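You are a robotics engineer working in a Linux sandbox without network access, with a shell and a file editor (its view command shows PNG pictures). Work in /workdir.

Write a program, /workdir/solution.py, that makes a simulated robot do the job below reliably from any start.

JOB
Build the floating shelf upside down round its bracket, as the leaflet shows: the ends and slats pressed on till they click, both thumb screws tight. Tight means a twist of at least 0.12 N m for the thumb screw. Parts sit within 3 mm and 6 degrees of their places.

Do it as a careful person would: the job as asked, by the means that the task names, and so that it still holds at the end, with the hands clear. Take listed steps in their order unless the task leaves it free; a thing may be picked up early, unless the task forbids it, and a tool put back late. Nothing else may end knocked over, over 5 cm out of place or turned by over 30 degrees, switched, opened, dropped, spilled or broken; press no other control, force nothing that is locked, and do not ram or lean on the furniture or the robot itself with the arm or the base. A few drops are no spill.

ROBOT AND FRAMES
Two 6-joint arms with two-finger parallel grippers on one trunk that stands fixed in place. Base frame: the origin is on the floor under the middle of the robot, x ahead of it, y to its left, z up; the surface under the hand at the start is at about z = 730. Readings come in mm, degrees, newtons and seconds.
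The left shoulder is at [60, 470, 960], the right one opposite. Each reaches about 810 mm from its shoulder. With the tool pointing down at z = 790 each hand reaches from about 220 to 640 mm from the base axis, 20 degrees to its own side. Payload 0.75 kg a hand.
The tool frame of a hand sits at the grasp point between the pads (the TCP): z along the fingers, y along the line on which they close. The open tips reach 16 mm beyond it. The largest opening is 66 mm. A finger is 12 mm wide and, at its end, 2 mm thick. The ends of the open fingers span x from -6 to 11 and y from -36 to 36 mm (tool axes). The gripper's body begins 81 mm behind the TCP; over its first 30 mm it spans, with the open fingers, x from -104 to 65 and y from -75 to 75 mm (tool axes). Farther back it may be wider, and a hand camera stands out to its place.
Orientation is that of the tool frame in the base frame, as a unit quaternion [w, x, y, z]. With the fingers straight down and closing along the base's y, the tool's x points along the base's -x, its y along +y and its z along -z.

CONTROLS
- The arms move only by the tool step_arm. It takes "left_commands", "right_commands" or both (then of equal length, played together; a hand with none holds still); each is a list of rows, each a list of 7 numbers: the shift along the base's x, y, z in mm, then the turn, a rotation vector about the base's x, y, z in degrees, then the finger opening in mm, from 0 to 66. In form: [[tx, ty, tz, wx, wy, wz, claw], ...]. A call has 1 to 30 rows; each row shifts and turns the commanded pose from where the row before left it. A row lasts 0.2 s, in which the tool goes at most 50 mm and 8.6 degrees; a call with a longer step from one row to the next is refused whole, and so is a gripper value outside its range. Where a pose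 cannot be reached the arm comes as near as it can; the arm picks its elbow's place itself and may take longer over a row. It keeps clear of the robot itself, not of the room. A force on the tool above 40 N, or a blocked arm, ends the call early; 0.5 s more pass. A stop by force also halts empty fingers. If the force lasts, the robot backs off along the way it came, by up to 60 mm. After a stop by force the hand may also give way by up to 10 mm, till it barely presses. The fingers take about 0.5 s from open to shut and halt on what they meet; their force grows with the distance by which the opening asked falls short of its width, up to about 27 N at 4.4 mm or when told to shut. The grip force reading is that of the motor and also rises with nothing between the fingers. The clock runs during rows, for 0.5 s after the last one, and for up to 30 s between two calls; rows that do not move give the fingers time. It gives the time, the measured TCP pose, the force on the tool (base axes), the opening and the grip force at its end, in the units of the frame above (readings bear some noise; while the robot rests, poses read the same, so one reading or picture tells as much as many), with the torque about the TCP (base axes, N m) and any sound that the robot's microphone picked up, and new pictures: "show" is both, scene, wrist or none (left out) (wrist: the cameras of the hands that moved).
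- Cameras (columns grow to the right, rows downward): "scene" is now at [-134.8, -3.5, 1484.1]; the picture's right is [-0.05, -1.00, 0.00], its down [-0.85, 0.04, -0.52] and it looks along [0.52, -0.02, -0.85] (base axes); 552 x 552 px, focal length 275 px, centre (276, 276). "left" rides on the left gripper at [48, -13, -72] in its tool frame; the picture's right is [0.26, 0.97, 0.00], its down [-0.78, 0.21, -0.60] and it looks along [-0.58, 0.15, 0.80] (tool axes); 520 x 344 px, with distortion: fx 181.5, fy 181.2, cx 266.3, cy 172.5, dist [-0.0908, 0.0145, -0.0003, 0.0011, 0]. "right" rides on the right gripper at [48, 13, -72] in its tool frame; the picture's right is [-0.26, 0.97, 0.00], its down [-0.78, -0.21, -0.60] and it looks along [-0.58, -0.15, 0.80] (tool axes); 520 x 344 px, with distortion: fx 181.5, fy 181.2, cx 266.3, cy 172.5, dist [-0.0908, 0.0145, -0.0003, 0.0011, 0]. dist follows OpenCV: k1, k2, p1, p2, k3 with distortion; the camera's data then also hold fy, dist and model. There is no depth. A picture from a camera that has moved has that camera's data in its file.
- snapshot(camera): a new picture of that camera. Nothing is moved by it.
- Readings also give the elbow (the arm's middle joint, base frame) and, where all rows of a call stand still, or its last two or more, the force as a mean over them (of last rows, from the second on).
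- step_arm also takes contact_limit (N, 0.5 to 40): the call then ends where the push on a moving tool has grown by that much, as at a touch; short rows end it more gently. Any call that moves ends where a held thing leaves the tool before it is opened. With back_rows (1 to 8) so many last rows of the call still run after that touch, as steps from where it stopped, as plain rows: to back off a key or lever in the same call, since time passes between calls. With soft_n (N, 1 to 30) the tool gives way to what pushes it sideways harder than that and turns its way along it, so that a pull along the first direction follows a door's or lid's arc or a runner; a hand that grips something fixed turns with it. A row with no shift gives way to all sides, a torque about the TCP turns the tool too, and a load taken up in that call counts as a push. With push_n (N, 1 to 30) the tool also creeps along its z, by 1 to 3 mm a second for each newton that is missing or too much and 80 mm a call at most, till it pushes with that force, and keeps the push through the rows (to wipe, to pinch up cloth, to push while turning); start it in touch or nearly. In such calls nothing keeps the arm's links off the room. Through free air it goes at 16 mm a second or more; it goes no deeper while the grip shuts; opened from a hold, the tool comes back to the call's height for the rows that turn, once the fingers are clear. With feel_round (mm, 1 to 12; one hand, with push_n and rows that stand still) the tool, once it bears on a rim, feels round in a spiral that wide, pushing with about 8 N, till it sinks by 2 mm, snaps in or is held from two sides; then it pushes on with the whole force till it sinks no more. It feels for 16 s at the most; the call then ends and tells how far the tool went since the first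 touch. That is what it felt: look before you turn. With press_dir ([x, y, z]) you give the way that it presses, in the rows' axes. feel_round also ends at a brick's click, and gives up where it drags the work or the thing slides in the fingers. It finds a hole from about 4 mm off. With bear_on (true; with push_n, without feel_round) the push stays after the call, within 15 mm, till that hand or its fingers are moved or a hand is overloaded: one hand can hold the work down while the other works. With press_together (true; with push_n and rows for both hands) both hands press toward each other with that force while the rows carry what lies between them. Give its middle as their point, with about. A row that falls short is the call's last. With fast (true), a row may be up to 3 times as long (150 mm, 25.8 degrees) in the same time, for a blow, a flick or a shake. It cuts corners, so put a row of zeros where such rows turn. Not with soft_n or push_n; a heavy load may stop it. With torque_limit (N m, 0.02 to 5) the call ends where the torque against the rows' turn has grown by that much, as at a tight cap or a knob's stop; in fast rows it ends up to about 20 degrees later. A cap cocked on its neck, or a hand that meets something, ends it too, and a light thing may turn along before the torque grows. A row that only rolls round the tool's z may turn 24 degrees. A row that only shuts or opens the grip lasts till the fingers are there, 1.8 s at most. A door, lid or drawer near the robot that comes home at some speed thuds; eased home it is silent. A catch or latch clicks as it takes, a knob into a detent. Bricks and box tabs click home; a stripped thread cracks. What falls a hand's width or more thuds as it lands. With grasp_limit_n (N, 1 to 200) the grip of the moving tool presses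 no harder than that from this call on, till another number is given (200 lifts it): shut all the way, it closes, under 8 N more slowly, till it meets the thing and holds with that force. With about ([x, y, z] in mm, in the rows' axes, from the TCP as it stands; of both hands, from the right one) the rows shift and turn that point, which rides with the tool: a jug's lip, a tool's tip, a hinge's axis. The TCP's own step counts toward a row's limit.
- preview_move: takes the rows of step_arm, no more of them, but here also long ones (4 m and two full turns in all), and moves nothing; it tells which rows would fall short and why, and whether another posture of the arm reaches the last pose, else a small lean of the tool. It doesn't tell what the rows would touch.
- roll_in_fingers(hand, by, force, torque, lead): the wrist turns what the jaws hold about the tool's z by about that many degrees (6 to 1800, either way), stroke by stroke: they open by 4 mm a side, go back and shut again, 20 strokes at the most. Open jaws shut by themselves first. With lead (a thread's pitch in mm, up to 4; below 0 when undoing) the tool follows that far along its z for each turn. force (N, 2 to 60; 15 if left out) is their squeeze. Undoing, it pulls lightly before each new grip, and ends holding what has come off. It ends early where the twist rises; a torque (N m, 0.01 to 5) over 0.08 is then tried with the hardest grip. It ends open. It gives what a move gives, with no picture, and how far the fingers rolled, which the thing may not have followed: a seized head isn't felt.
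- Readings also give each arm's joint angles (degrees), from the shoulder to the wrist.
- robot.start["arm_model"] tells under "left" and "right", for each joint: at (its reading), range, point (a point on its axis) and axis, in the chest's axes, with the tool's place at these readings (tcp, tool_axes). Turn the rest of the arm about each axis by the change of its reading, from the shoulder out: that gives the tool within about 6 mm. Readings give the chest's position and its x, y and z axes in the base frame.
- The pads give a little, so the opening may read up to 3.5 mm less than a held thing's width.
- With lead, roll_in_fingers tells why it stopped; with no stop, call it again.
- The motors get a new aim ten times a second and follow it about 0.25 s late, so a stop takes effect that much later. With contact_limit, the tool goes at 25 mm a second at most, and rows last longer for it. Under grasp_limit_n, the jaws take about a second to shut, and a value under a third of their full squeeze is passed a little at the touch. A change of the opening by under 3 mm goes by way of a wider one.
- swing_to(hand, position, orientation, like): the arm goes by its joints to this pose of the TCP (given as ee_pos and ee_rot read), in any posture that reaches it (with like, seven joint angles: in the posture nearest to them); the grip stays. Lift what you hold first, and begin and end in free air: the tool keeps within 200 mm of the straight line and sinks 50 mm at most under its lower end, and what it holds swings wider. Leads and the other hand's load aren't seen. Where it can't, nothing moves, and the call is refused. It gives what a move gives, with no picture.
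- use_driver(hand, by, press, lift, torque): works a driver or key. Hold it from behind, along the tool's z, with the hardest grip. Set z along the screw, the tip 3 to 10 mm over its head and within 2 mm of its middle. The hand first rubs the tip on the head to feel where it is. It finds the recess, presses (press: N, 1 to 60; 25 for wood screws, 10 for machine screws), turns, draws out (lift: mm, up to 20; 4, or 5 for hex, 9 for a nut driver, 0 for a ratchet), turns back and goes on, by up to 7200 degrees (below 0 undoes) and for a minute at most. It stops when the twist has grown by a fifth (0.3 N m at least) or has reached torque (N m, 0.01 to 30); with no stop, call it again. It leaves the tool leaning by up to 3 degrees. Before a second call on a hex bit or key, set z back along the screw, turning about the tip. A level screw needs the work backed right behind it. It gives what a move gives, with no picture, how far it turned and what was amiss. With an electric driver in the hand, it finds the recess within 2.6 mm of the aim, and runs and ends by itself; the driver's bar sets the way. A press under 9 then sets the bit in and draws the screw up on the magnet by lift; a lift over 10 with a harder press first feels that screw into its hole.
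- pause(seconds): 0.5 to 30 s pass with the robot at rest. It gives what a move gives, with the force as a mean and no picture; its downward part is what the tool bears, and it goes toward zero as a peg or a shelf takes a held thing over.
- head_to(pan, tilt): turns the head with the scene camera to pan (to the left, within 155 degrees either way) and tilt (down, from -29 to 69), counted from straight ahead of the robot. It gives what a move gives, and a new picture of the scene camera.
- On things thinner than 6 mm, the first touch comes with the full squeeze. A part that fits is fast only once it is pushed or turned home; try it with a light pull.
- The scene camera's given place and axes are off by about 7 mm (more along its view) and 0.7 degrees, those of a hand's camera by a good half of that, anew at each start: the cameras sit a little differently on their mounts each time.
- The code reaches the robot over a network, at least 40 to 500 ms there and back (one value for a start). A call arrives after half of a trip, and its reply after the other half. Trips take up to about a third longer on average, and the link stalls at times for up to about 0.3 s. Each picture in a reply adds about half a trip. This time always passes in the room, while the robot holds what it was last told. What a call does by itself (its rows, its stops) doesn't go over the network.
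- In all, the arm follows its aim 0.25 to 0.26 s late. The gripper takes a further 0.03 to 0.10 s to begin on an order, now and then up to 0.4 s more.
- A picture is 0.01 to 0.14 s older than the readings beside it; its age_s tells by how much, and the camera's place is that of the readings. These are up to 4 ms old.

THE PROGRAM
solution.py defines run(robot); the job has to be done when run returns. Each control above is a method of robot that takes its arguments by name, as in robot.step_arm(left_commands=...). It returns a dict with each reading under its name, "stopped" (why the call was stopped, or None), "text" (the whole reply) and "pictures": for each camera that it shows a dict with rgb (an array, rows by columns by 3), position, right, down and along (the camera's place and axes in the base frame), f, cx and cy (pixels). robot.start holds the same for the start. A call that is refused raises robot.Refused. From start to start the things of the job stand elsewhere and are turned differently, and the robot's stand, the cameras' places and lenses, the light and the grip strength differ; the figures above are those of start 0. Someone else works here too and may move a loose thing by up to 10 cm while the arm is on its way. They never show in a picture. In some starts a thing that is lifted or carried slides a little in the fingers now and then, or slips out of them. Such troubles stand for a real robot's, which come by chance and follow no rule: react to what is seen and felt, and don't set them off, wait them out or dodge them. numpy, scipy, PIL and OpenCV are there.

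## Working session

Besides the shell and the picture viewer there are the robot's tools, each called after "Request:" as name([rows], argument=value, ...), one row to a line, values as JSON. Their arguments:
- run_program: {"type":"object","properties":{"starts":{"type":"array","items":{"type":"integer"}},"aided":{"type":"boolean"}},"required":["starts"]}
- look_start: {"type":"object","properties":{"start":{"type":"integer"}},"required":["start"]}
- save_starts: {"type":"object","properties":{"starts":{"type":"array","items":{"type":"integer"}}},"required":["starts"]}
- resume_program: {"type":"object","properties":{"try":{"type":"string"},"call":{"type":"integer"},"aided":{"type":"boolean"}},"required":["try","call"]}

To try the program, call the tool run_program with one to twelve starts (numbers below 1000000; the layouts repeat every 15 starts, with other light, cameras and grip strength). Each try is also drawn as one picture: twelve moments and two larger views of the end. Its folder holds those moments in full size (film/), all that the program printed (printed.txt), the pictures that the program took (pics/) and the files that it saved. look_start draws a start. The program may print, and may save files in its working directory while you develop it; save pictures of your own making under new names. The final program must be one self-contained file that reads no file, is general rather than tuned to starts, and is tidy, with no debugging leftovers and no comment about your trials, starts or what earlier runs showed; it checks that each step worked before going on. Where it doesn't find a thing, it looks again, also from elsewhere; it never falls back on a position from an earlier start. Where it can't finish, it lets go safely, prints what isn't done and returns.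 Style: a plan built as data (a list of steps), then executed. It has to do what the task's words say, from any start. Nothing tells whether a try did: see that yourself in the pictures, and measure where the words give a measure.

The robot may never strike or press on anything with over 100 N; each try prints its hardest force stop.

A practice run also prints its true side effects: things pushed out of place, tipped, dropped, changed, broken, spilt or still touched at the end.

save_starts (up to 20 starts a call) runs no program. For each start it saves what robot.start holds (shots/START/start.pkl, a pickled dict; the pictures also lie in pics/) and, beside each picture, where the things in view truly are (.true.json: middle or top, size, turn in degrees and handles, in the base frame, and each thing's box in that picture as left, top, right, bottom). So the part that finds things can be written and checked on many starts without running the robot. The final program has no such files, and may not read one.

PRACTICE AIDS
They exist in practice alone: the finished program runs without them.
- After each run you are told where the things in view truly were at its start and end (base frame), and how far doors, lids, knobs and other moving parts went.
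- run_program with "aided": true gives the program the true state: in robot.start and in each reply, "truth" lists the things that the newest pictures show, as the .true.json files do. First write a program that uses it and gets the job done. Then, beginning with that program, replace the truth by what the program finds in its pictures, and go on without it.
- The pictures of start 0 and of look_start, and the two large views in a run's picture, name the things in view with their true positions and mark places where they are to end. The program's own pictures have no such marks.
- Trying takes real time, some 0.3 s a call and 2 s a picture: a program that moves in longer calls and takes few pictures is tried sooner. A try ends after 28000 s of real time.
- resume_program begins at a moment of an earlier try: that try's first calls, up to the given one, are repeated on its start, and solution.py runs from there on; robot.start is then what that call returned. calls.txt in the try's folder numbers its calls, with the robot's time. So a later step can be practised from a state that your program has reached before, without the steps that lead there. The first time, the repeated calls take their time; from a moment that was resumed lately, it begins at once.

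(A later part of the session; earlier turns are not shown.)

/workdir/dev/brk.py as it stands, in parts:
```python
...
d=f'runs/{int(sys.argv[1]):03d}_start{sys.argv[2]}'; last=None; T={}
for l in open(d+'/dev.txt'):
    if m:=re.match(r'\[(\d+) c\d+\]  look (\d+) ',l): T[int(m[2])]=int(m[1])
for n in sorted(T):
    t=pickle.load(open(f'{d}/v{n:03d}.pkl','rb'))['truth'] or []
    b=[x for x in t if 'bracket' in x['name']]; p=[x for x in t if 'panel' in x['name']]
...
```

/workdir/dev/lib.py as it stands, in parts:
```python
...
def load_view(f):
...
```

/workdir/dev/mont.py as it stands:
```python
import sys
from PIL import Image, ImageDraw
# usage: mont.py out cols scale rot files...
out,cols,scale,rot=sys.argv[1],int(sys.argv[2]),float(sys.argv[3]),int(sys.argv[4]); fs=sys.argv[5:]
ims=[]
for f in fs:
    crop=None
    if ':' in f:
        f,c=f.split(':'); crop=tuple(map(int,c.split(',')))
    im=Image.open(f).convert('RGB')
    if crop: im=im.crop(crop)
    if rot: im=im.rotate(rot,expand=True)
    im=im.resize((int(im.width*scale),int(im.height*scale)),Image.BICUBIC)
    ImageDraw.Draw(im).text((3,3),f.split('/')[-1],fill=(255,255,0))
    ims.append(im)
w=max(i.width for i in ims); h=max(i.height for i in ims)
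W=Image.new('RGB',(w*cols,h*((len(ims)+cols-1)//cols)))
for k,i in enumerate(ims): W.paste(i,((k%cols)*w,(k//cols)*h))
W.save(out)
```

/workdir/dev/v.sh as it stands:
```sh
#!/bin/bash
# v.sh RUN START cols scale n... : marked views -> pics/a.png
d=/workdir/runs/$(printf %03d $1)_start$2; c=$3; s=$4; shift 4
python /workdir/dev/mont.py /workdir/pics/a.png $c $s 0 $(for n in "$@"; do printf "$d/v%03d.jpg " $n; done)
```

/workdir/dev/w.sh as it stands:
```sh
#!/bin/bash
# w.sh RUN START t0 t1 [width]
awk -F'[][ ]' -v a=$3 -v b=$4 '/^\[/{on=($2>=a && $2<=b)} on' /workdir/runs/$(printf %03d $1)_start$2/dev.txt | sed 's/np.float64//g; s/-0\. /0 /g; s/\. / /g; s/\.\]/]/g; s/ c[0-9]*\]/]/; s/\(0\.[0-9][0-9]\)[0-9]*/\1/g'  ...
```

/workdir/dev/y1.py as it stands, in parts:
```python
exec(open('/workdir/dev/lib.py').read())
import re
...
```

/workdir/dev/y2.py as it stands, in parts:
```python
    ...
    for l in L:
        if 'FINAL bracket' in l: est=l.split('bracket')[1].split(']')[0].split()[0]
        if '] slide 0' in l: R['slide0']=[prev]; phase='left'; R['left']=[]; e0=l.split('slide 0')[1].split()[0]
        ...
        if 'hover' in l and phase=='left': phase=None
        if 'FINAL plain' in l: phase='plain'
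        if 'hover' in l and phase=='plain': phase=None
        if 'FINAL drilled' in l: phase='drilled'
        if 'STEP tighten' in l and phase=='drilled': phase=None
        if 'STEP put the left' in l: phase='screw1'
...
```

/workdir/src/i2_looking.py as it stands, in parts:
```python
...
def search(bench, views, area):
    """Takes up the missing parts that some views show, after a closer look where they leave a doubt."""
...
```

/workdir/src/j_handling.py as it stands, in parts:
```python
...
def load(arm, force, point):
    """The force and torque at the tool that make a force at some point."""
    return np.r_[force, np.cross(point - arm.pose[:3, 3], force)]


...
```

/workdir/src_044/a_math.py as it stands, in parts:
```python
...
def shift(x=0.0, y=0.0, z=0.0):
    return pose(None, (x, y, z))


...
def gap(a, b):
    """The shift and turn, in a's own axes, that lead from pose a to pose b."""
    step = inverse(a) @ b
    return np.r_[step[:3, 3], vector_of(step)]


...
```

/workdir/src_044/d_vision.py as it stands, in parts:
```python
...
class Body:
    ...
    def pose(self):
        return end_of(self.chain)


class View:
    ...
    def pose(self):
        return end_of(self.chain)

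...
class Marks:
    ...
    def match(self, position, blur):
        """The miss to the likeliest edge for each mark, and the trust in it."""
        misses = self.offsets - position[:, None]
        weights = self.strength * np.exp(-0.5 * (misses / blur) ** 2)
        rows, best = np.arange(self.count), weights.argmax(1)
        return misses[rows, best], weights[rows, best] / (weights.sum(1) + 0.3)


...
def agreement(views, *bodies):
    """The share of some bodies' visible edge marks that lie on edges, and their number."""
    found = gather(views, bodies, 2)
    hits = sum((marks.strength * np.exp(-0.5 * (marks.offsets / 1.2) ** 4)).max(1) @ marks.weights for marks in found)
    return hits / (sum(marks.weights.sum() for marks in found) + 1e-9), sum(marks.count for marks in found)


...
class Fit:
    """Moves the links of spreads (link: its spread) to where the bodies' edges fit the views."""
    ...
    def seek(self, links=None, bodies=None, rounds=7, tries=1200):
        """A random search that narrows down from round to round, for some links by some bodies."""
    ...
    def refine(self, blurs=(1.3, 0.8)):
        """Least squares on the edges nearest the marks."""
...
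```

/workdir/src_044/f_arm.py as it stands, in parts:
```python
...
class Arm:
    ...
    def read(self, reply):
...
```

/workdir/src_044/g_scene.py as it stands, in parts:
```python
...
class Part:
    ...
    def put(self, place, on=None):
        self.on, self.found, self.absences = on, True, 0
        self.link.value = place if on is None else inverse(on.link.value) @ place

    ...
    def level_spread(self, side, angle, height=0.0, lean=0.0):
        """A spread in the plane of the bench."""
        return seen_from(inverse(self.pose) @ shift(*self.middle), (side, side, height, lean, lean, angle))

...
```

```bash
cd /workdir; export OMP_NUM_THREADS=1 OPENBLAS_NUM_THREADS=1; cat > dev/y4.py <<'E'
exec(open('/workdir/dev/lib.py').read())
import re
res={}
for d in sorted(glob.glob('runs/04[345]_start*')):
    try: L=open(d+'/dev.txt').read().split('\n')
    except: continue
    phase=None; V_=[]; T={}
    for l in L:
        if 'FINAL bracket' in l: phase='left'; V_.append((n,phase))
        if 'FINAL plain' in l: phase='plain'
        if 'FINAL drilled' in l: phase='drilled'
        if 'STEP tighten' in l: phase=None
        if (m:=re.match(r'\[(\d+) c\d+\]  look (\d+) ',l)):
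            n=int(m[2])
            if phase: V_.append((n,phase))
    out=[]
    for n,ph in V_:
        t=pickle.load(open(f'{d}/v{n:03d}.pkl','rb'))['truth'] or []
        b=[x for x in t if 'bracket' in x['name']]; p=[x for x in t if 'panel' in x['name']]
        if b and p:
            a=np.radians(p[0]['yaw']+90); Rm=np.array([[np.cos(a),np.sin(a)],[-np.sin(a),np.cos(a)]]); o=Rm@(np.subtract(b[0]['centre'],p[0]['centre'])[:2])
            T.setdefault(ph,[]).append((o[0],b[0]['yaw']-p[0]['yaw']))
    best={}
    for n,ph in V_:
        v=load_view(f'{d}/v{n:03d}.pkl'); B=next((p for p in v.parts if p.name=='bracket'),None); P=next((p for p in v.parts if p.name=='panel'),None)
        if not B or not P or ph not in T or v.held: continue
        B.put(P.pose@shift(-9,0,10.3)); c=agreement([v],B)[1]
        if c>best.get(ph,(0,))[0]: best[ph]=(c,n,v,B,P)
    for ph,(c,n,v,B,P) in best.items():
        sp={v.tool:(.4,.4,.4,.1,.1,.1),B.link:B.level_spread(2.5,0.7)}
        Fit([v],[b for b in v.bodies if b is not B],{v.tool:sp[v.tool]}).refine()
        Fit([v],[B],{B.link:sp[B.link]}).seek().refine()
        g=gap(P.pose@shift(z=10.3),B.pose); t=np.mean(T[ph],0)
        out.append('%s n%d c%d a%.2f est %.1f/%.1f tru %.1f/%.1f'%(ph[0],n,c,agreement([v],B)[0],g[0],g[5],*t)); res.setdefault(ph,[]).append((g[0]-t[0],g[5]-t[1]))
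    if out: print(d[5:].ljust(14),' | '.join(out),flush=True)
for k,r in res.items(): print(k,np.median(r,0),np.std(r,0))
E
timeout 570 python dev/y4.py
```

```text
043_start37    l n199 c259 a0.79 est -6.6/-0.1 tru -6.4/0.0 | p n213 c301 a0.60 est -7.2/0.1 tru -7.8/-0.3 | d n298 c199 a0.81 est -9.3/-1.2 tru -9.9/-1.8
043_start41    l n146 c236 a0.83 est -6.8/0.1 tru -6.0/0.0 | p n156 c147 a0.68 est -5.3/-0.1 tru -6.0/0.0 | d n173 c70 a0.90 est -9.4/0.1 tru -6.1/-0.0
043_start43    l n142 c244 a0.74 est -6.7/0.7 tru -6.0/1.0 | p n150 c249 a0.73 est -7.1/0.0 tru -6.2/0.5 | d n283 c267 a0.21 est -9.4/-0.1 tru -16.3/0.3
043_start46    l n145 c246 a0.68 est -7.1/-0.0 tru -6.2/1.0 | p n158 c190 a0.54 est -7.1/0.3 tru -6.9/0.1 | d n181 c143 a0.78 est -8.7/-0.1 tru -7.3/-0.6
043_start47    l n193 c190 a0.63 est -8.4/0.5 tru -8.5/0.0 | p n203 c187 a0.77 est -9.0/0.0 tru -9.1/0.0 | d n234 c16 a0.80 est -9.7/-0.2 tru -9.4/0.0
043_start48    l n135 c247 a0.80 est -7.6/0.0 tru -6.3/0.0 | p n146 c188 a0.77 est -5.5/0.2 tru -7.0/0.0 | d n170 c15 a0.72 est -8.1/-0.8 tru -7.0/0.0
043_start50    l n137 c238 a0.84 est -6.7/-0.2 tru -6.2/0.0 | p n147 c184 a0.76 est -5.5/0.2 tru -7.0/0.0 | d n161 c97 a0.74 est -9.1/-0.0 tru -7.0/0.0
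043_start55    l n146 c242 a0.81 est -7.0/-0.1 tru -5.3/0.0 | p n160 c168 a0.67 est -7.8/0.2 tru -7.0/0.0 | d n182 c55 a0.96 est -9.2/0.2 tru -6.9/0.0
044_start1008  l n187 c249 a0.80 est -7.3/0.7 tru -7.0/0.0 | p n203 c253 a0.64 est -7.7/0.5 tru -6.4/0.0 | d n307 c206 a0.86 est -9.7/-0.2 tru -6.1/-0.4
044_start1014  l n115 c252 a0.86 est -6.5/-0.3 tru -6.0/0.0 | p n128 c132 a0.80 est -7.5/0.4 tru -6.0/0.0 | d n148 c144 a0.94 est -9.8/0.0 tru -6.0/0.0
044_start19    l n153 c322 a0.64 est -9.5/0.0 tru -8.7/0.0 | d n189 c157 a0.91 est -9.7/-0.0 tru -9.0/0.0
044_start38    l n420 c258 a0.69 est -7.8/0.0 tru -7.0/0.0 | p n433 c189 a0.70 est -7.9/0.5 tru -7.0/0.0 | d n463 c88 a0.96 est -9.5/-0.1 tru -7.0/0.0
044_start43    l n155 c252 a0.89 est -6.8/0.1 tru -6.2/0.0 | p n167 c189 a0.63 est -6.5/0.6 tru -7.0/0.0 | d n179 c67 a0.76 est -9.3/-0.1 tru -6.8/0.2
044_start45    l n146 c257 a0.85 est -7.0/-0.3 tru -6.0/0.0 | p n159 c160 a0.78 est -7.6/0.1 tru -6.0/0.0 | d n169 c64 a0.90 est -9.1/-0.2 tru -6.0/0.0
044_start51    l n147 c253 a0.88 est -6.5/-0.1 tru -6.0/0.0 | p n161 c189 a0.83 est -7.8/-0.3 tru -6.2/0.0 | d n184 c193 a0.93 est -9.4/-0.1 tru -6.9/0.0
044_start56    l n229 c235 a0.75 est -7.1/0.5 tru -6.0/0.0 | p n232 c125 a0.63 est -7.1/0.2 tru -6.0/0.0 | d n242 c71 a0.83 est -9.2/-0.1 tru -6.0/0.0
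044_start59    l n152 c243 a0.80 est -7.5/0.2 tru -7.0/0.0 | p n166 c127 a0.66 est -8.3/0.9 tru -7.0/0.0 | d n175 c70 a0.83 est -9.1/-0.4 tru -6.8/0.2
045_start2001  l n141 c250 a0.79 est -8.7/-0.2 tru -8.1/-0.3 | p n151 c251 a0.85 est -9.7/0.9 tru -9.1/-1.1 | d n192 c187 a0.82 est -10.2/-0.9 tru -10.4/-1.9
045_start2002  l n141 c241 a0.73 est -6.9/0.6 tru -6.7/0.0 | p n146 c188 a0.54 est -8.1/-0.5 tru -6.0/0.0 | d n169 c197 a0.90 est -9.4/-0.0 tru -6.0/0.0
045_start2003  l n160 c255 a0.67 est -8.5/0.9 tru -8.0/1.0 | p n217 c277 a0.60 est -9.7/1.0 tru -8.6/0.9 | d n265 c89 a0.87 est -9.8/-0.2 tru -11.0/-0.0
045_start2008  l n197 c250 a0.86 est -8.0/-0.3 tru -7.1/0.0 | p n209 c193 a0.71 est -6.9/-0.2 tru -7.1/0.0 | d n221 c68 a0.84 est -9.4/-0.1 tru -7.1/-0.1
045_start61    l n128 c240 a0.70 est -7.2/-0.2 tru -6.1/0.0 | p n139 c188 a0.58 est -6.5/0.0 tru -6.5/0.0 | d n152 c68 a0.80 est -9.7/-0.1 tru -6.1/0.0
045_start62    l n135 c251 a0.87 est -8.0/-0.0 tru -7.0/0.0 | p n147 c203 a0.65 est -7.4/0.1 tru -6.8/0.0 | d n159 c68 a0.89 est -9.0/-0.3 tru -6.8/0.0
045_start63    l n123 c246 a0.83 est -7.4/-0.2 tru -6.8/0.0 | p n135 c197 a0.61 est -7.3/0.1 tru -6.0/0.0 | d n146 c89 a0.88 est -9.1/-0.0 tru -6.2/0.0
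045_start65    l n136 c246 a0.78 est -7.3/-0.4 tru -7.0/0.0 | p n148 c188 a0.80 est -7.6/-0.5 tru -7.0/0.0 | d n170 c14 a0.95 est -8.0/-0.7 tru -7.0/-0.2
045_start69    l n139 c259 a0.70 est -6.8/-0.1 tru -6.8/0.0 | p n160 c351 a0.76 est -6.8/0.0 tru -6.0/0.0 | d n181 c132 a0.81 est -10.2/-0.2 tru -6.0/0.0
045_start70    l n127 c249 a0.82 est -6.7/-0.3 tru -6.0/0.0 | p n144 c235 a0.84 est -6.4/-0.2 tru -5.7/0.0 | d n173 c134 a0.42 est -8.3/-0.5 tru -6.0/0.0
045_start72    l n136 c244 a0.79 est -6.7/0.6 tru -6.1/0.0 | p n139 c192 a0.64 est -6.4/0.1 tru -6.1/0.0 | d n151 c70 a0.81 est -9.4/-0.2 tru -6.2/0.0
left [-0.58 -0.08] [0.39 0.35]
plain [-0.75  0.11] [0.91 0.48]
drilled [-2.33 -0.14] [2.14 0.35]
```

```bash
cd /workdir; cp -r src src_045; cat dev/ed.py dev/build.py; cat src/a_math.py
```

```text
def ed(f,*pairs):
    f='/workdir/src/'+f if '/' not in f else f
    import glob
    f=glob.glob(f+'*')[0]; t=open(f).read()
    for a,b in zip(pairs[::2],pairs[1::2]):
        assert t.count(a)==1,(t.count(a),a)
        t=t.replace(a,b)
    open(f,'w').write(t)
def fn(f,name,new,end=None):
    "replaces a top-level def/class or (indented) method by name"
    import glob,re
    f=glob.glob('/workdir/src/'+f+'*')[0]; t=open(f).read()
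    m=list(re.finditer(r'^( *)(def|class) %s\b'%name,t,re.M)); assert len(m)==1,(name,len(m)); m=m[0]
    e=re.compile(r'\n\n+ {0,%d}\S'%len(m[1])).search(t,m.end())
    while e and len(m[1])==0 and t[e.start():e.end()].count('\n')<3: e=re.compile(r'\n\n+\S').search(t,e.end())
    open(f,'w').write(t[:m.start()]+new.strip('\n')+(t[e.start():] if e else '\n'))
import glob,sys
# build.py [upto-letter] [extra files]: concatenates src into solution.py
up=sys.argv[1] if len(sys.argv)>1 else 'z'
t=''.join(open(f).read().rstrip('\n')+'\n\n\n' for f in sorted(glob.glob('/workdir/src/*.py')) if f.split('/')[-1][0]<=up)+''.join(open(f).read().rstrip('\n')+'\n\n\n' for f in sys.argv[2:])
open('/workdir/solution.py','w').write(t.rstrip('\n')+'\n'); compile(t,'solution.py','exec'); print(t.count('\n'),'lines')
"""Builds the floating shelf upside down round its bracket.

Lengths are in mm and angles in degrees. A pose is a 4 x 4 matrix. Things are found by
fitting edge models to the pictures, and the same fits correct the arms' readings.
"""
import collections
import copy
import functools
import itertools
import re

import cv2
import numpy as np
from scipy.linalg import block_diag
from scipy.spatial import ConvexHull
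from scipy.spatial.transform import Rotation

# ---------------------------------------------------------------- poses

X, Y, Z = np.eye(3)


def pose(rotation=None, place=(0, 0, 0)):
    result = np.eye(4)
    result[:3, 3] = place
    if rotation is not None:
        result[:3, :3] = rotation
    return result


def poses(rotations, places):
    """A stack of poses."""
    result = np.tile(np.eye(4), (len(places), 1, 1))
    result[:, :3, :3], result[:, :3, 3] = rotations.as_matrix(), places
    return result


def shift(x=0.0, y=0.0, z=0.0):
    return pose(None, (x, y, z))


def rotation_of(vector):
    """The rotation matrix of a rotation vector."""
    x, y, z = np.radians(vector)
    angle = np.sqrt(x * x + y * y + z * z) + 1e-12
    k = np.array([[0, -z, y], [z, 0, -x], [-y, x, 0]]) / angle
    return np.eye(3) + np.sin(angle) * k + (1 - np.cos(angle)) * k @ k


def vector_of(matrix):
    return Rotation.from_matrix(matrix[:3, :3]).as_rotvec(degrees=True)


def turn(axis, angle):
    return pose(rotation_of(axis * angle))


def inverse(a):
    return pose(a[:3, :3].T, -a[:3, :3].T @ a[:3, 3])


def carry(a, points):
    return np.asarray(points, float) @ a[:3, :3].T + a[:3, 3]


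def twist(step):
    return pose(rotation_of(step[3:]), step[:3])


def gap(a, b):
    """The shift and turn, in a's own axes, that lead from pose a to pose b."""
    step = inverse(a) @ b
    return np.r_[step[:3, 3], vector_of(step)]


def moved(a, step):
    """Pose a shifted along the base's axes."""
    return pose(None, step) @ a


def norm(v):
    return np.linalg.norm(v, axis=-1)


def unit(v):
    return v / (norm(v)[..., None] + 1e-12)


def heading(a):
    return np.degrees(np.arctan2(a[1, 0], a[0, 0]))


def tilt(a):
    """The angle between a pose's z axis and the vertical."""
    return np.degrees(np.arccos(a[..., 2, 2].clip(-1, 1)))


def between(a, b, share):
    """The pose at that share of the straight way from a to b."""
    return a @ twist(gap(a, b) * share)


def squared(matrix):
    """The rotation nearest to a matrix."""
    u, _, v = np.linalg.svd(matrix)
    return u @ v


class Link:
    """A pose that a fit may change. A chain of links places a thing or a camera."""

    def __init__(self, value):
        self.value = np.array(value, float)


def end_of(chain):
    result = np.eye(4)
    for link in chain:
        result = result @ link.value
    return result
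```

```bash
cd /workdir; dev/w.sh 45 2003 945 1200 210 | grep -v "^\[[0-9]*\] press [0-9]" | cut -c1-210
```

```text
[946]  look 164 r 0.1s [0 -0.2 0.1 0 0.1 -0.1] P0.58/89 B0.69/14 plain slat:0.81/136[-0.1 0 0 0 0.4 0.2] E[6.8 -4.7 -0] t0.2/0
[950]  look 165 r 0.2s [-0.2 -0.6 -0.9 0 0 -0.1] P0.55/107 B0.54/251 panel:0.55/107[-0.5 0.8 0 0 0 0.5] E[9.2 -4.5 0] t0.0/0 plain slat:0.75/137[0 0.3 0.4 0.5 -0.2 0.2] E[7.5 -5.8 0.7] t2.9/3
[952]  look 166 r 0.3s [-0.2 -0.1 -0.5 0 0 -0.1] P0.55/52 B0.55/306 panel:0.55/52[-0.2 0.7 0 0 0 0.9] E[8.9 -3.8 0] t0.0/0 plain slat:0.65/138[0 -0.2 -0.1 -0.2 0.1 -0.1] E[8 -6.7 1.4] t3.9/3
[955]  look 167 r 0.2s [0 -0.3 -0.1 0 0 -0.1] P0.63/61 B0.62/282 panel:0.63/61[-0.1 0 0 0 0 -0.1] E[8.8 -3.7 0] t0.0/0 plain slat:0.73/137[0 -0.1 0 0 0 0] E[8.1 -5.9 1.2] t3.1/3
[957]  look 168 r 0.2s [0 0 0.1 -0.1 0 -0] P0.62/97 B0.57/265 panel:0.62/97[0.2 0 0 0 0 0.2] E[9 -3.7 0] t0.0/0 plain slat:0.76/137[0 -0.1 0.1 0 0 0] E[8.1 -6.1 0.7] t3.3/3
[959] hover [0 -0.5 8] [0.3 -0.99 8.04]
[960]  bear (0, 0) 2.50 [0.8 0.4 6.6 -3.7 0 -0.1] p(519,-178,790)y-88t3
[962]  bear [0.33 -1.11] 3 [1 0.5 6.6 -3.7 -0.2 -0.1] p(519,-178,790)y-88t3
[964]  bear [0.89 -1.47] 3 [1 0.4 6.6 -3.5 -0.1 -0] p(519,-178,790)y-88t3
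[967]  bear [1.46 -1.84] 3 [0.9 0.3 6.5 -3.5 -0.1 -0.1] p(519,-178,790)y-89t3
[969]  bear [1.88 -2.12] 3 [1.1 0 6.7 -3.6 -0.1 -0.2] p(518,-178,790)y-89t3
[971]  bear [0.19 -1.01] 3 [1.1 0.2 6.5 -3.7 0 -0.2] p(518,-178,790)y-89t3
[972]  bear [1.13 0.18] 2 [1.6 1.1 6.5 -3.7 0 0] p(519,-177,790)y-89t3
[977]  look 169 r 0.2s [-0.1 -0.3 -0.3 0 0 -0] P0.59/154 B0.54/334 panel:0.59/154[-0.4 -0.4 0 0 0 -0.3] E[8.6 -4.1 0] t0.0/0
[977]  look 170 r 0.2s [0 -0.1 -0.1 0 0 -0] P0.57/120 B0.54/332 plain slat:0.62/143[-0.2 -0.1 3.5 0 0.1 0.2] E[7.6 -9.2 -2.5] t0.1/1
[977] FINAL plain slat [-0.24 -0.14 3.49 0 0.07 0.21] high 3.70 ((0.61), 143)
[977] STEP press the plain slat till it clicks
[987]  look 171 r 0.2s [-0.1 0.2 -0.7 -0.2 -0.2 0] P0.69/82 B0.78/274 panel:0.69/82[0.2 -0.7 0 0 0 -0.5] E[8.7 -4.9 0] t0.0/0
[1002]  look 172 r 0.2s [-0.1 0 -0.7 -0.1 -0.1 -0] P0.55/95 B0.76/266 panel:0.55/95[-0.1 -0.1 0 0 0 0.3] E[8.6 -4.9 0] t0.0/0
[1009]  look 173 r 0.2s [0.2 0 -0.1 0 0 0.1] P0.50/66 B0.56/111 panel:0.50/66[1.4 -0.1 0 0 0 -0.8] E[10 -5.1 0] t0.0/0
[1024]  look 174 r 0.2s [-0.2 0 -0.3 0.1 0 -0] P0.48/68 B0.59/101 panel:0.48/68[0.3 -0.1 0 0 0 -0.2] E[10.3 -5.2 0] t0.0/0
[1031]  look 175 r 0.2s [-0.1 0.1 -0.6 -0.1 -0.2 -0] P0.75/98 B0.81/260 panel:0.75/98[-1 0.4 0 0 0 0.9] E[9.3 -4.7 0] t0.0/0
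[1031]  look 176 r 0.2s [0.1 -0.1 0 0 0 -0] P0.71/88 B0.79/265 plain slat:0.47/78[-1.4 -0.2 1.1 0.1 -0.3 0.1] E[8.6 -12.3 -1.4] t0.2/1
[1031] rub (150, 0, 6) [-0.37 -1.71 0] [-1.68 -0.36 4.56 0.06 -0.2 0.29] s(519,-176,790)y-88t1 s(475,-398,754)y0t0 p(494,-182,763)y-89t0
[1054]  look 177 r 0.2s [-0.2 0 -0.9 -0.1 -0.1 -0] P0.56/81 B0.71/270 panel:0.56/81[-0.2 0.2 0 0 0 0.1] E[9 -5.6 0] t0.0/0
[1061]  look 178 r 0.2s [0.2 0 -0.4 0 0 0] P0.63/68 B0.56/106 panel:0.63/68[0.9 0.1 0 0 0 -0.8] E[9.9 -5.5 0] t0.0/0
[1061]  look 179 r 0.2s [0 0 0 0 0 0] P0.54/65 B0.60/105 plain slat:0.60/230[2.3 1 1.9 -0.7 0.9 0.7] E[9.3 -12.2 0.4] t1.0/1
[1061] rub (-150, 0, 6) [1.83 0.72 0] [0.63 0.6 6.44 -0.65 0.71 0.96] s(518,-174,790)y-89t1 s(476,-398,754)y0t0 p(494,-181,763)y-90t0
[1084]  look 180 r 0.3s [-0.1 -0.1 -0.3 0 0.1 -0] P0.53/71 B0.59/104 panel:0.53/71[-0.2 0.1 0 0 0 -0.1] E[9.8 -5.6 0] t0.0/0
[1091]  look 181 r 0.2s [-0.3 -0.1 -0.5 -0.2 -0.2 0] P0.74/109 B0.77/271 panel:0.74/109[-0.8 0 0 0 0 0.3] E[9 -5.5 0] t0.0/0
[1091]  look 182 r 0.1s [0 -0.2 -0.1 0 0 -0] P0.72/101 B0.79/270 plain slat:0.45/81[-0.7 -1.3 0.2 0 -0.2 -0.2] E[9.7 -12.6 0.6] t0.9/1
[1091] rub (150, 0, 6) [-1.25 0.04 0] [0 -0.73 6.62 -0.67 0.54 0.73] s(518,-174,790)y-89t1 s(476,-398,754)y0t0 p(494,-181,763)y-90t0
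[1113]  look 183 r 0.2s [-0.4 -0.1 -0.4 0 -0.1 0] P0.80/89 B0.64/269 panel:0.80/89[0.6 1.3 0 0 0 -0.8] E[8.6 -5.3 0] t0.0/0
[1121]  look 184 r 0.2s [0 0 -0.2 0 0.1 -0] P0.49/65 B0.58/100 panel:0.49/65[1.1 -0.1 0 0 0 -0.5] E[9.7 -5.4 0] t0.0/0
[1121]  look 185 r 0.2s [0 0 0 0 0 0] P0.47/64 B0.54/97 plain slat:0.57/231[1.1 3.3 3 -0.7 0.1 -0] E[8.1 -12.6 3.6] t1.5/11
[1121] rub (-150, 0, 6) [-0.95 1.23 0] [1.12 2.63 9.61 -1.39 0.61 0.69] s(518,-172,790)y-90t11 s(476,-398,754)y0t0 p(495,-180,763)y-91t0
[1144]  look 186 r 0.2s [0 -0.1 0 0.1 0 0] P0.66/65 B0.57/93 panel:0.66/65[1.2 -0.6 0 0 0 1.4] E[10 -5.9 0] t0.0/0
[1144] TROUBLE press the plain slat till it clicks the plain slat did not click 
[1151] STEP make sure of the panel's place
[1156]  look 187 r 0.1s [-0.4 0.3 -1.1 0 -0.1 -0] P0.51/101 B0.55/304 
[1160]  look 188 r 0.2s [0.1 0.3 -0.1 0.1 -0.1 -0] P0.72/177 B0.62/318 
[1164]  look 189 r 0.1s [-0.4 0.4 -0.4 -0.1 0 -0.1] P0.73/181 B0.54/232 
[1164] confirm [0.14 0.16 0.19 0.23 0.21 0.4 0.41 0.28 0.22 0.23 0.17 0.18 0.17]
[1164] STEP set the plain slat on its dowels
[1164] LEG plain slat 1.26 right Stop [-4 0 18 180 0 0] [529.23 -185.5 781] 90.40
[1173]  look 190 r 0.2s [0.3 -0.5 -0.2 0.1 0.1 -0.2] P0.73/197 B0.47/373 plain slat:0.86/102[0.2 2.8 0.9 -1.7 -1.4 -1.3] E[5 -13.8 7.4] t3.2/1
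[1177]  look 191 r 0.2s [-0.5 -0.3 -0.8 -0.1 0 -0.2] P0.52/131 B0.53/337 plain slat:0.46/129[0.1 -1 0 0 -0.1 -0.1] E[6.5 -13.3 7.4] t3.2/1
[1177]  look 192 r 0.1s [-0.1 0 -0.1 -0.1 0 -0] P0.58/87 B0.52/340 plain slat:0.58/130[0.5 -0.2 0 0 -0.4 0.2] E[9.5 -14.7 7.4] t3.3/1
[1179]  look 193 r 0.2s [0.1 -0.4 -0.4 0.1 0 -0.1] P0.60/150 B0.52/334 plain slat:0.44/145[0 0.2 0.1 0 -0.1 0.2] E[9.3 -14.9 7.5] t3.3/1
[1179]  look 194 r 0.1s [0 0 -0.1 0 0 -0] P0.57/151 B0.53/335 plain slat:0.66/146[0.1 0 0.5 0.3 -0.1 -0] E[9.2 -24 8] t3.1/1
[1184] at plain slat [-0.07 0.05 0.12 0.19 0.03 -0.07]
[1186] width 0.00 23.20
[1191] TROUBLE set the plain slat on its dowels the fingers missed the plain slat 
[1198] STEP make sure of the panel's place
```

```bash
cd /workdir; dev/v.sh 45 2003 2 1.0 168 170 176 179 190 194
```

```text
(no output)
```

View /workdir/pics/a.png

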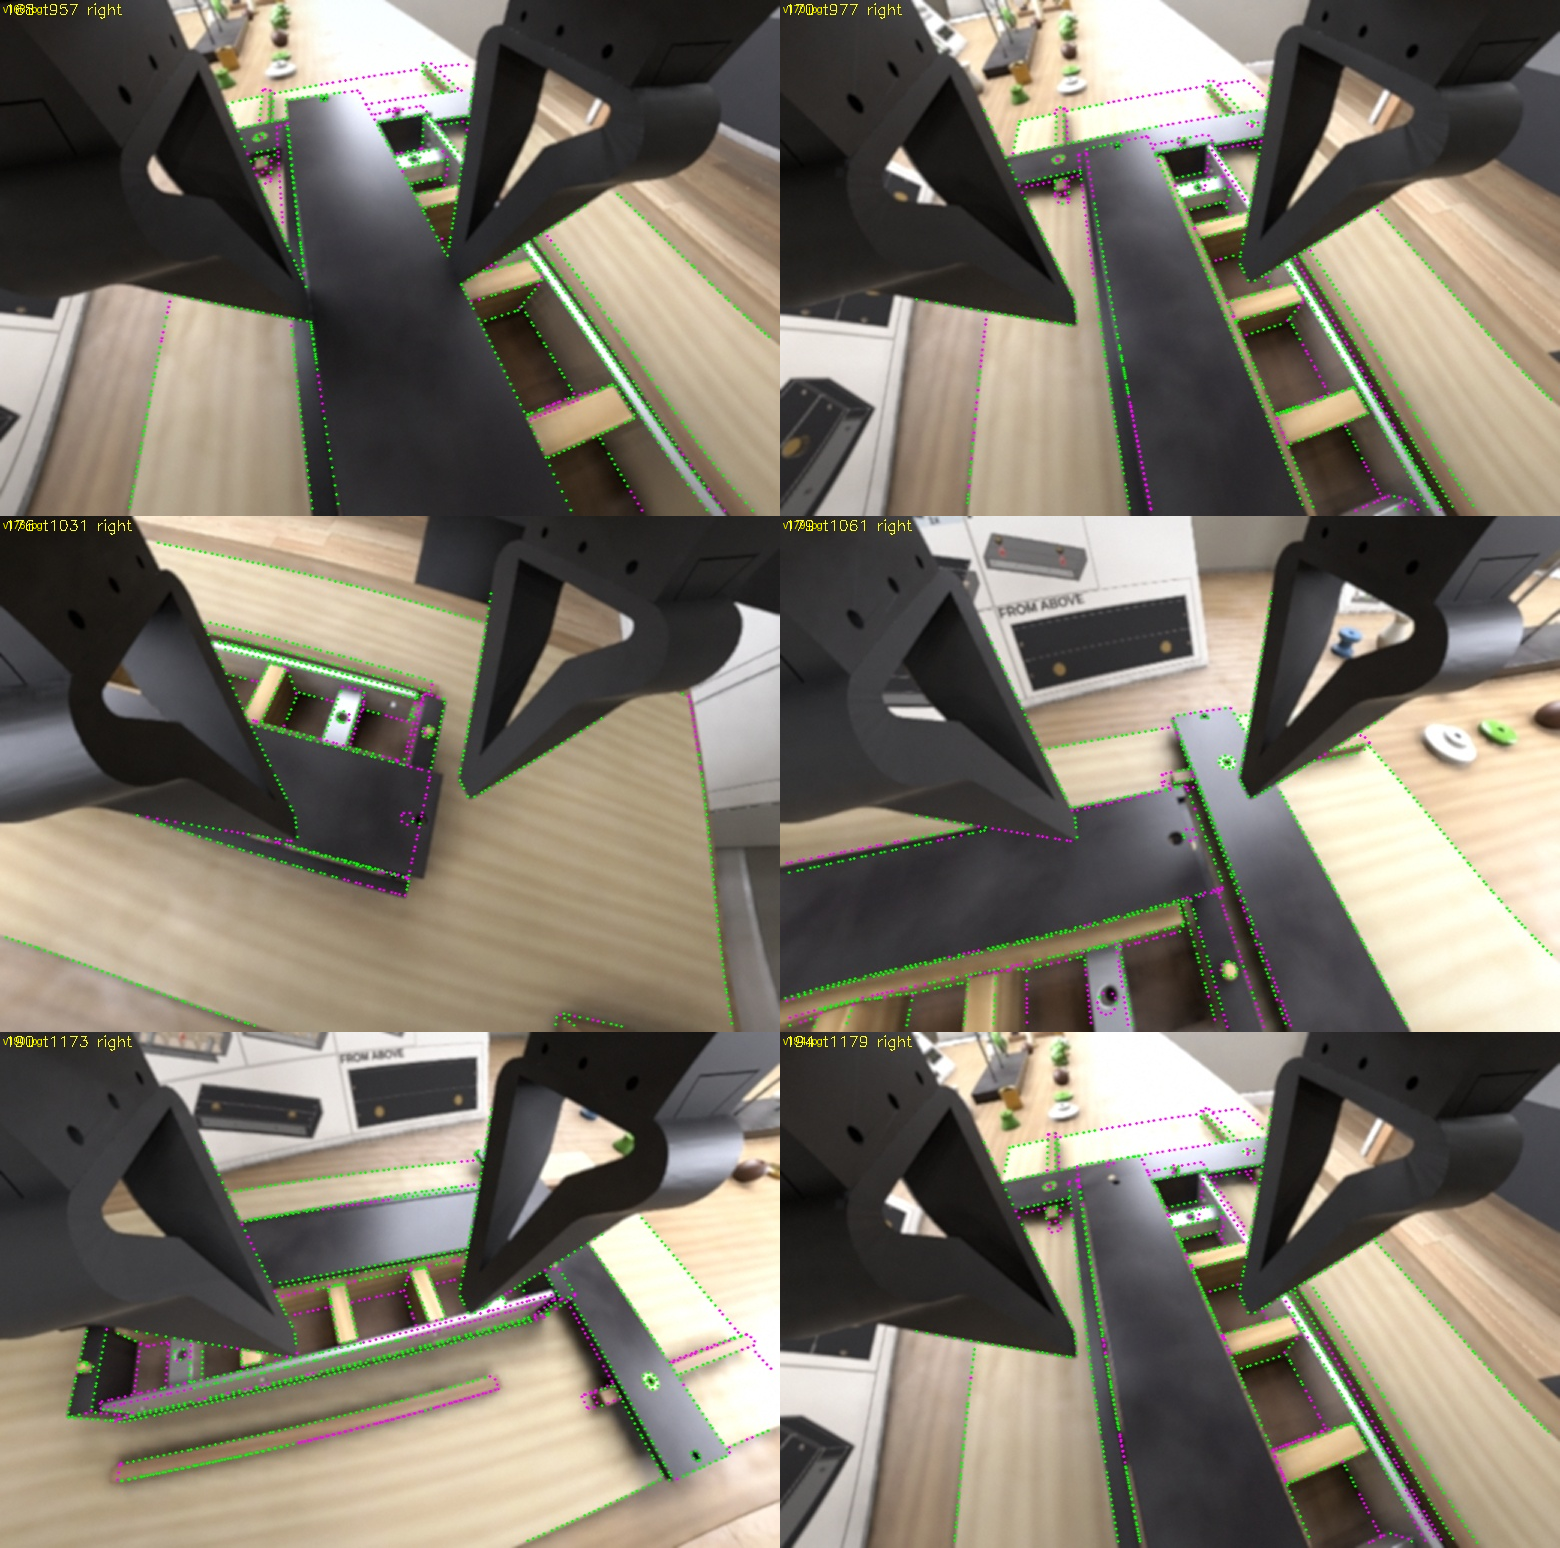

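```bash
cd /workdir; export OMP_NUM_THREADS=1 OPENBLAS_NUM_THREADS=1; cat > dev/y5.py <<'E'
import pickle,glob,sys,numpy as np,re
np.set_printoptions(precision=1,suppress=True,linewidth=200)
def rel(d,n,name):
    t=pickle.load(open(f'{d}/v{n:03d}.pkl','rb'))['truth'] or []
    b=[x for x in t if name in x['name']]; p=[x for x in t if 'panel' in x['name']]
    if b and p:
        a=np.radians(p[0]['yaw']+90); Rm=np.array([[np.cos(a),np.sin(a)],[-np.sin(a),np.cos(a)]]); o=Rm@(np.subtract(b[0]['centre'],p[0]['centre'])[:2])
        return np.r_[o-(24 if 'plain' in name else -32,0),b[0]['centre'][2]-784]
def est(d,n,name):
    D=pickle.load(open(f'{d}/v{n:03d}.pkl','rb')); P={nm:T for nm,T,on in D['parts']}
    return (np.linalg.inv(P['panel'])@P[name]@[0,0,3,1])[:3]-(24 if 'plain' in name else -32,0,45)
E_=[]
for d in sorted(glob.glob('runs/04*_start*')):
    try: L=open(d+'/dev.txt').read().split('\n')
    except: continue
    name=None; out=''; N=[]
    for l in L:
        if m:=re.search(r'STEP set the (\w+ slat)',l): name=m[1]
        elif 'STEP' in l and 'slat' not in l: name=None
        if (m:=re.match(r'\[(\d+) c\d+\]  look (\d+) ',l)): N.append(int(m[2]))
        if name and ' hover ' in l:
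            e=[est(d,n,name)-r for n in N[-3:] if (r:=rel(d,n,name)) is not None]
            if e: E_.append(np.mean(e,0)); out+=' | %s err%s'%(name[0],np.mean(e,0)[:2])
        if name and 'FINAL' in l and (r:=rel(d,N[-1],name)) is not None: out+=' left%s'%r
        if name and '] rub' in l: out+=' R'
        if name and 'snap' in l: out+=' snap'
        if name and 'TROUBLE' in l: out+=' T'
    if out and ('R' in out or 'T' in out or '-a' in sys.argv): print(d[5:].ljust(14),re.sub(r'\[ +','[',re.sub(' +',' ',out)))
print(len(E_),np.mean(E_,0),np.std(E_,0),np.percentile(np.abs(E_),[50,90,97],axis=0))
E
timeout 570 python dev/y5.py
```

```text
042_start37     | p err[-1.7 -0.4] left[0.2 -0.1 1. ] snap T T | d err[-1.1 0.1] left[-0.2 0.1 1. ] snap
042_start46     | p err[-1. 1.2] left[2.1 -0.3 5. ] T | p err[-1.3 1.9] left[0.1 -0.1 1. ] snap | d err[-1. 0.2] left[-2.1 -0. 3. ] T | d err[-0.3 1.1] left[-0.1 0.2 1. ] snap
043_start37     | p err[-1.1 -0.9] left[-3. -0.6 3. ] T T | p err[-0.4 2.4] left[-10. 0. 3.] T | p err[0.4 -0.2] left[0. 0.3 1. ] snap | d err[-0.8 1.9] left[-1. -0.2 1. ] snap
043_start43     | p err[-0.5 -0.7] left[-0. 1.3 1. ] snap T T | d err[-3.1 52.9] left[-1. -54.4 3. ] T | d err[2.7 34.4] left[-0.8 -33.4 3. ] T | d err[-1.4 89.4] left[0.2 -89.4 4. ] T T | d err[-9.5 95.3] left[9.5 -93.8 6. ] T | d err[-3.6 101.1] left[-1. -101.5 4. ] T T T T T T | d err[-0.8 94.9] left[-3.1 -95. 4. ] T
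043_start46     | p err[-1.8 -1.4] left[-1. 0.6 1. ] snap | d err[-0.3 0.1] left[-3. 0.2 3. ] T | d err[-1.1 -0.3] left[-0. 0.1 1. ] snap
044_start1008   | p err[-1.2 -1.1] left[0. 0. 1.] snap T T T T T | d err[-0.8 -2.9] left[1.2 3.7 6. ] R snap
044_start19     T T snap | d err[-0.5 0.3] left[-0. 0.4 1. ] snap
045_start2003   | p err[-0.9 -2.5] left[1.1 4.6 6. ] R R R R T T T T | p err[1.4 -1. ] left[0. 0.3 1. ] snap | d err[-0.5 0.5] left[-0.1 0.9 1. ] snap
045_start70     | p err[-2. -0.8] left[0. -1. 1.] snap T T | d err[-0.4 -5. ] left[-0.1 4.4 6. ] R R snap
70 [-0.9  6.7  1.3] [ 1.3 23.1  0.5] [[ 0.8  0.9  1.2]
 [ 1.7  4.5  1.8]
 [ 3.1 94.5  2.1]]
```

```bash
cd /workdir; cat > dev/y6.py <<'E'
import glob,re,sys
for d in sorted(sum([glob.glob(f'runs/{int(r):03d}_start*') for r in sys.argv[1:]],[])):
    try: L=open(d+'/dev.txt').read().split('\n')
    except: continue
    name=None; out=''
    for l in L:
        if m:=re.search(r'STEP set the (\w+ slat)',l): name=m[1]
        elif 'STEP' in l: name=None
        if name and ' hover ' in l: out+=' | '+name[0]
        if name and (m:=re.search(r' bear .* \[(\S+) (\S+) (\S+) (\S+) (\S+) (\S+)\] (\w\((\d+),(-?\d+),(\d+)\))?',l)): out+=' %.1f/%s'%(float(m[3]),int(m[10])-784 if m[10] else '?')
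        if name and 'snap' in l: out+=' snap'
    if out: print(d[5:].ljust(14),out)
E
python dev/y6.py 44 45
```

```text
044_start1008   | p 6.5/5 5.7/5 5.4/5 4.8/5 4.4/4 4.8/4 4.8/5 | d 6.9/6 6.8/6 6.7/6 6.6/6 6.4/6 6.4/6 6.4/6
044_start1014   | p 5.0/4 4.0/4 3.8/4 3.9/4 4.0/4 3.9/4 3.9/4 | d 8.7/7 6.3/5 4.5/4 3.9/3 3.8/3 3.7/3 3.8/3
044_start19     | d 5.3/4 4.7/4 4.7/4 4.7/4 4.7/4 4.7/4 4.7/4
044_start38     | p 5.4/5 3.1/3 3.0/3 2.8/3 2.9/3 2.9/3 3.1/3 | d 5.3/4 3.7/3 3.6/3 3.9/3 3.6/3 3.6/3 3.5/3
044_start43     | p 7.1/5 7.1/5 7.1/5 7.1/5 7.0/5 7.0/5 6.9/5 | d 7.4/6 6.2/5 6.1/5 6.5/5 6.1/5 6.6/5 6.5/5
044_start45     | p 5.8/4 5.7/4 5.6/4 5.6/4 5.6/4 5.7/4 5.6/4 | d 7.1/5 6.4/4 5.8/3 5.7/3 5.7/3 5.8/3 5.7/3
044_start51     | p 5.5/4 5.3/4 5.3/4 5.3/4 5.4/4 5.2/4 5.3/4 | d 5.3/4 4.6/4 4.5/4 4.2/3 4.1/3 4.1/3 4.2/3
044_start56     | p 7.2/6 5.6/4 5.5/4 5.4/4 5.4/4 5.3/4 5.5/4 | d 7.2/5 4.5/2 4.1/2 4.3/2 4.3/2 4.1/2 4.4/2
044_start59     | p 7.7/6 7.8/6 7.6/6 7.7/6 7.7/6 7.6/6 7.7/6 | d 6.3/5 6.2/5 6.4/5 6.3/5 6.3/5 6.2/5 6.3/5
045_start2001   | p 6.9/5 5.9/5 5.7/5 5.3/4 4.4/3 4.3/3 4.2/3 | d 5.9/5 5.3/4 4.8/4 4.7/4 4.3/3 4.0/3 4.0/3
045_start2002   | p 6.0/6 5.8/5 5.8/5 5.8/5 5.9/5 5.9/5 5.8/5 | d 5.3/5 4.9/4 4.5/4 4.7/4 4.8/4 4.8/4 4.8/4
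045_start2003   | p 6.6/6 6.6/6 6.6/6 6.5/6 6.7/6 6.5/6 6.5/6 | p 6.6/5 4.2/3 3.2/2 3.2/2 3.4/2 3.4/2 3.4/2 | d 4.1/3 3.5/3 3.4/3 3.5/3 3.3/3 3.3/3 3.3/3
045_start2008   | p 6.5/5 6.3/5 6.0/5 6.3/5 6.3/5 6.3/5 6.3/5 | d 6.5/5 6.3/5 6.6/5 6.3/5 6.6/5 6.3/5 6.5/5
045_start61     | p 3.8/4 3.8/4 3.8/4 3.9/4 3.6/4 3.7/4 3.8/4 | d 6.3/5 4.6/3 4.4/3 4.3/3 4.3/3 4.3/3 4.3/3
045_start62     | p 7.3/6 7.6/6 7.3/6 7.5/6 7.3/6 6.9/6 7.0/6 | d 4.8/4 4.3/4 4.2/4 4.3/4 4.3/4 4.1/4 4.2/4
045_start63     | p 4.9/4 4.5/4 4.5/3 4.8/4 4.6/4 4.6/4 4.6/4 | d 5.3/5 4.7/4 4.7/4 5.1/4 5.0/4 4.8/4 5.1/4
045_start65     | p 5.8/4 6.0/4 5.7/4 5.9/4 5.9/4 6.0/4 5.9/4 | d 5.2/5 3.5/3 3.2/3 3.1/3 3.3/3 3.2/3 3.3/3
045_start69     | p 5.5/4 3.7/2 3.7/2 3.5/2 3.6/2 3.5/2 3.6/2 | d 7.1/6 7.0/6 6.5/6 6.3/6 4.7/4 4.4/4 3.3/3
045_start70     | p 5.9/5 5.6/5 5.5/5 5.5/5 5.6/5 5.6/4 5.5/5 | d 7.3/6 7.1/6 6.8/6 5.7/6 5.3/6 4.7/6 4.6/6
045_start72     | p 6.0/5 5.4/4 5.6/5 5.5/5 5.4/5 5.5/5 5.4/5 | d 6.5/5 5.3/4 4.8/4 5.2/4 5.3/4 5.2/4 5.3/4
```

```bash
cd /workdir; export OMP_NUM_THREADS=1 OPENBLAS_NUM_THREADS=1; cat > dev/y7.py <<'E'
import pickle,glob,sys,numpy as np,re
np.set_printoptions(precision=1,suppress=True,linewidth=200)
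inv=np.linalg.inv
def load(d,n): return pickle.load(open(f'{d}/v{n:03d}.pkl','rb'))
def rel(D,name):
    t=D['truth'] or []
    b=[x for x in t if name in x['name']]; p=[x for x in t if 'panel' in x['name']]
    if b and p:
        a=np.radians(p[0]['yaw']+90); Rm=np.array([[np.cos(a),np.sin(a)],[-np.sin(a),np.cos(a)]]); o=Rm@(np.subtract(b[0]['centre'],p[0]['centre'])[:2])
        return o
rows=[]
for d in sorted(glob.glob('runs/04*_start*')):
    if '043_start43' in d: continue
    try: L=open(d+'/dev.txt').read().split('\n')
    except: continue
    name=None; N=[]
    for l in L:
        if m:=re.search(r'STEP set the (\w+ slat)',l): name=m[1]
        elif 'STEP' in l: name=None
        if 'LEG' in l: N=[]
        if (m:=re.match(r'\[(\d+) c\d+\]  look (\d+) ',l)): N.append(int(m[2]))
        if name and ' hover ' in l and len(N)==8:
            DD=[load(d,n) for n in N]; PP=[{nm:T for nm,T,on in D['parts']} for D in DD]
            e=[(inv(P['panel'])@P[name]@[0,0,3,1])[1]-r[1] for D,P in zip(DD[-3:],PP[-3:]) if (r:=rel(D,name)) is not None]
            if not e: continue
            sg=np.sign((inv(PP[-1]['panel'])@PP[-1][name])[1,0])
            look=np.sign((inv(PP[-1]['panel'])@DD[-1]['tool'])[1,0])*-1   # the way the camera looks, along the panel's y
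            old=DD[0]['old'][[nm for nm,_,_ in DD[0]['parts']].index(name)]
            pre=[(inv(old)@P[name])[0,3]*sg*look for P in PP[:3]]
            hand=[-(inv(P[name])@D['tool']@[3.5,0,10,1])[0]*sg*look for D,P in zip(DD[3:],PP[3:])]
            pan=[(inv(PP[3]['panel'])@P['panel'])[1,3]*look for P in PP[4:]]
            rows.append([np.mean(e)*look,pre[0],pre[2]-pre[0],hand[-1]-hand[0],pan[0],pan[-1]-pan[0]])
            if abs(rows[-1][0])>1.6: print(d[5:].ljust(14),name[0],'err %.1f'%rows[-1][0],'pre',np.array(pre),'hand',np.array(hand)-hand[0],'panel',np.array(pan))
R=np.array(rows); print(len(R),R.mean(0),R.std(0)); print(np.corrcoef(R.T)[0]*10); print(np.linalg.lstsq(np.c_[R[:,1:],np.ones(len(R))],R[:,0],rcond=None)[0]*10)
E
timeout 570 python dev/y7.py
```

```text
043_start37    p err 2.4 pre [ 0.  -0.1 -3.5] hand [ 0.  -1.1 -1.1 -1.1 -1.1] panel [-0.1 -0.4 -0.1 -0.3]
044_start1008  d err -2.9 pre [-0.7 -0.6 -0.7] hand [ 0.   0.  -0.2 -0.2 -0.2] panel [0.4 0.7 0.3 0.5]
044_start45    d err -2.0 pre [-1.4 -0.4 -0.1] hand [ 0.  -0.  -0.1 -1.1 -1.1] panel [0.3 0.4 1.2 1.8]
045_start2003  p err 2.5 pre [-0.   0.6  0.9] hand [ 0.  0.  0. -0. -0.] panel [-0.8 -1.5 -1.5 -1.6]
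045_start2008  d err -1.8 pre [0.5 0.6 0.8] hand [ 0.  -0.1 -0.3 -0.4 -0.6] panel [-0.2  0.3  1.2  2.1]
045_start69    d err -4.4 pre [-0.6 -0.5 -0.7] hand [0.  0.  0.1 0.1 0.1] panel [-0.3  1.   1.5  1.4]
40 [-0.1  0.1  0.3 -0.2 -0.   0.4] [1.3 0.6 0.8 0.3 0.7 0.9]
[10.   2.1 -0.4  0.1 -1.8 -5.6]
[ 5.9  1.4 -7.8 -0.8 -8.9  0.2]
```

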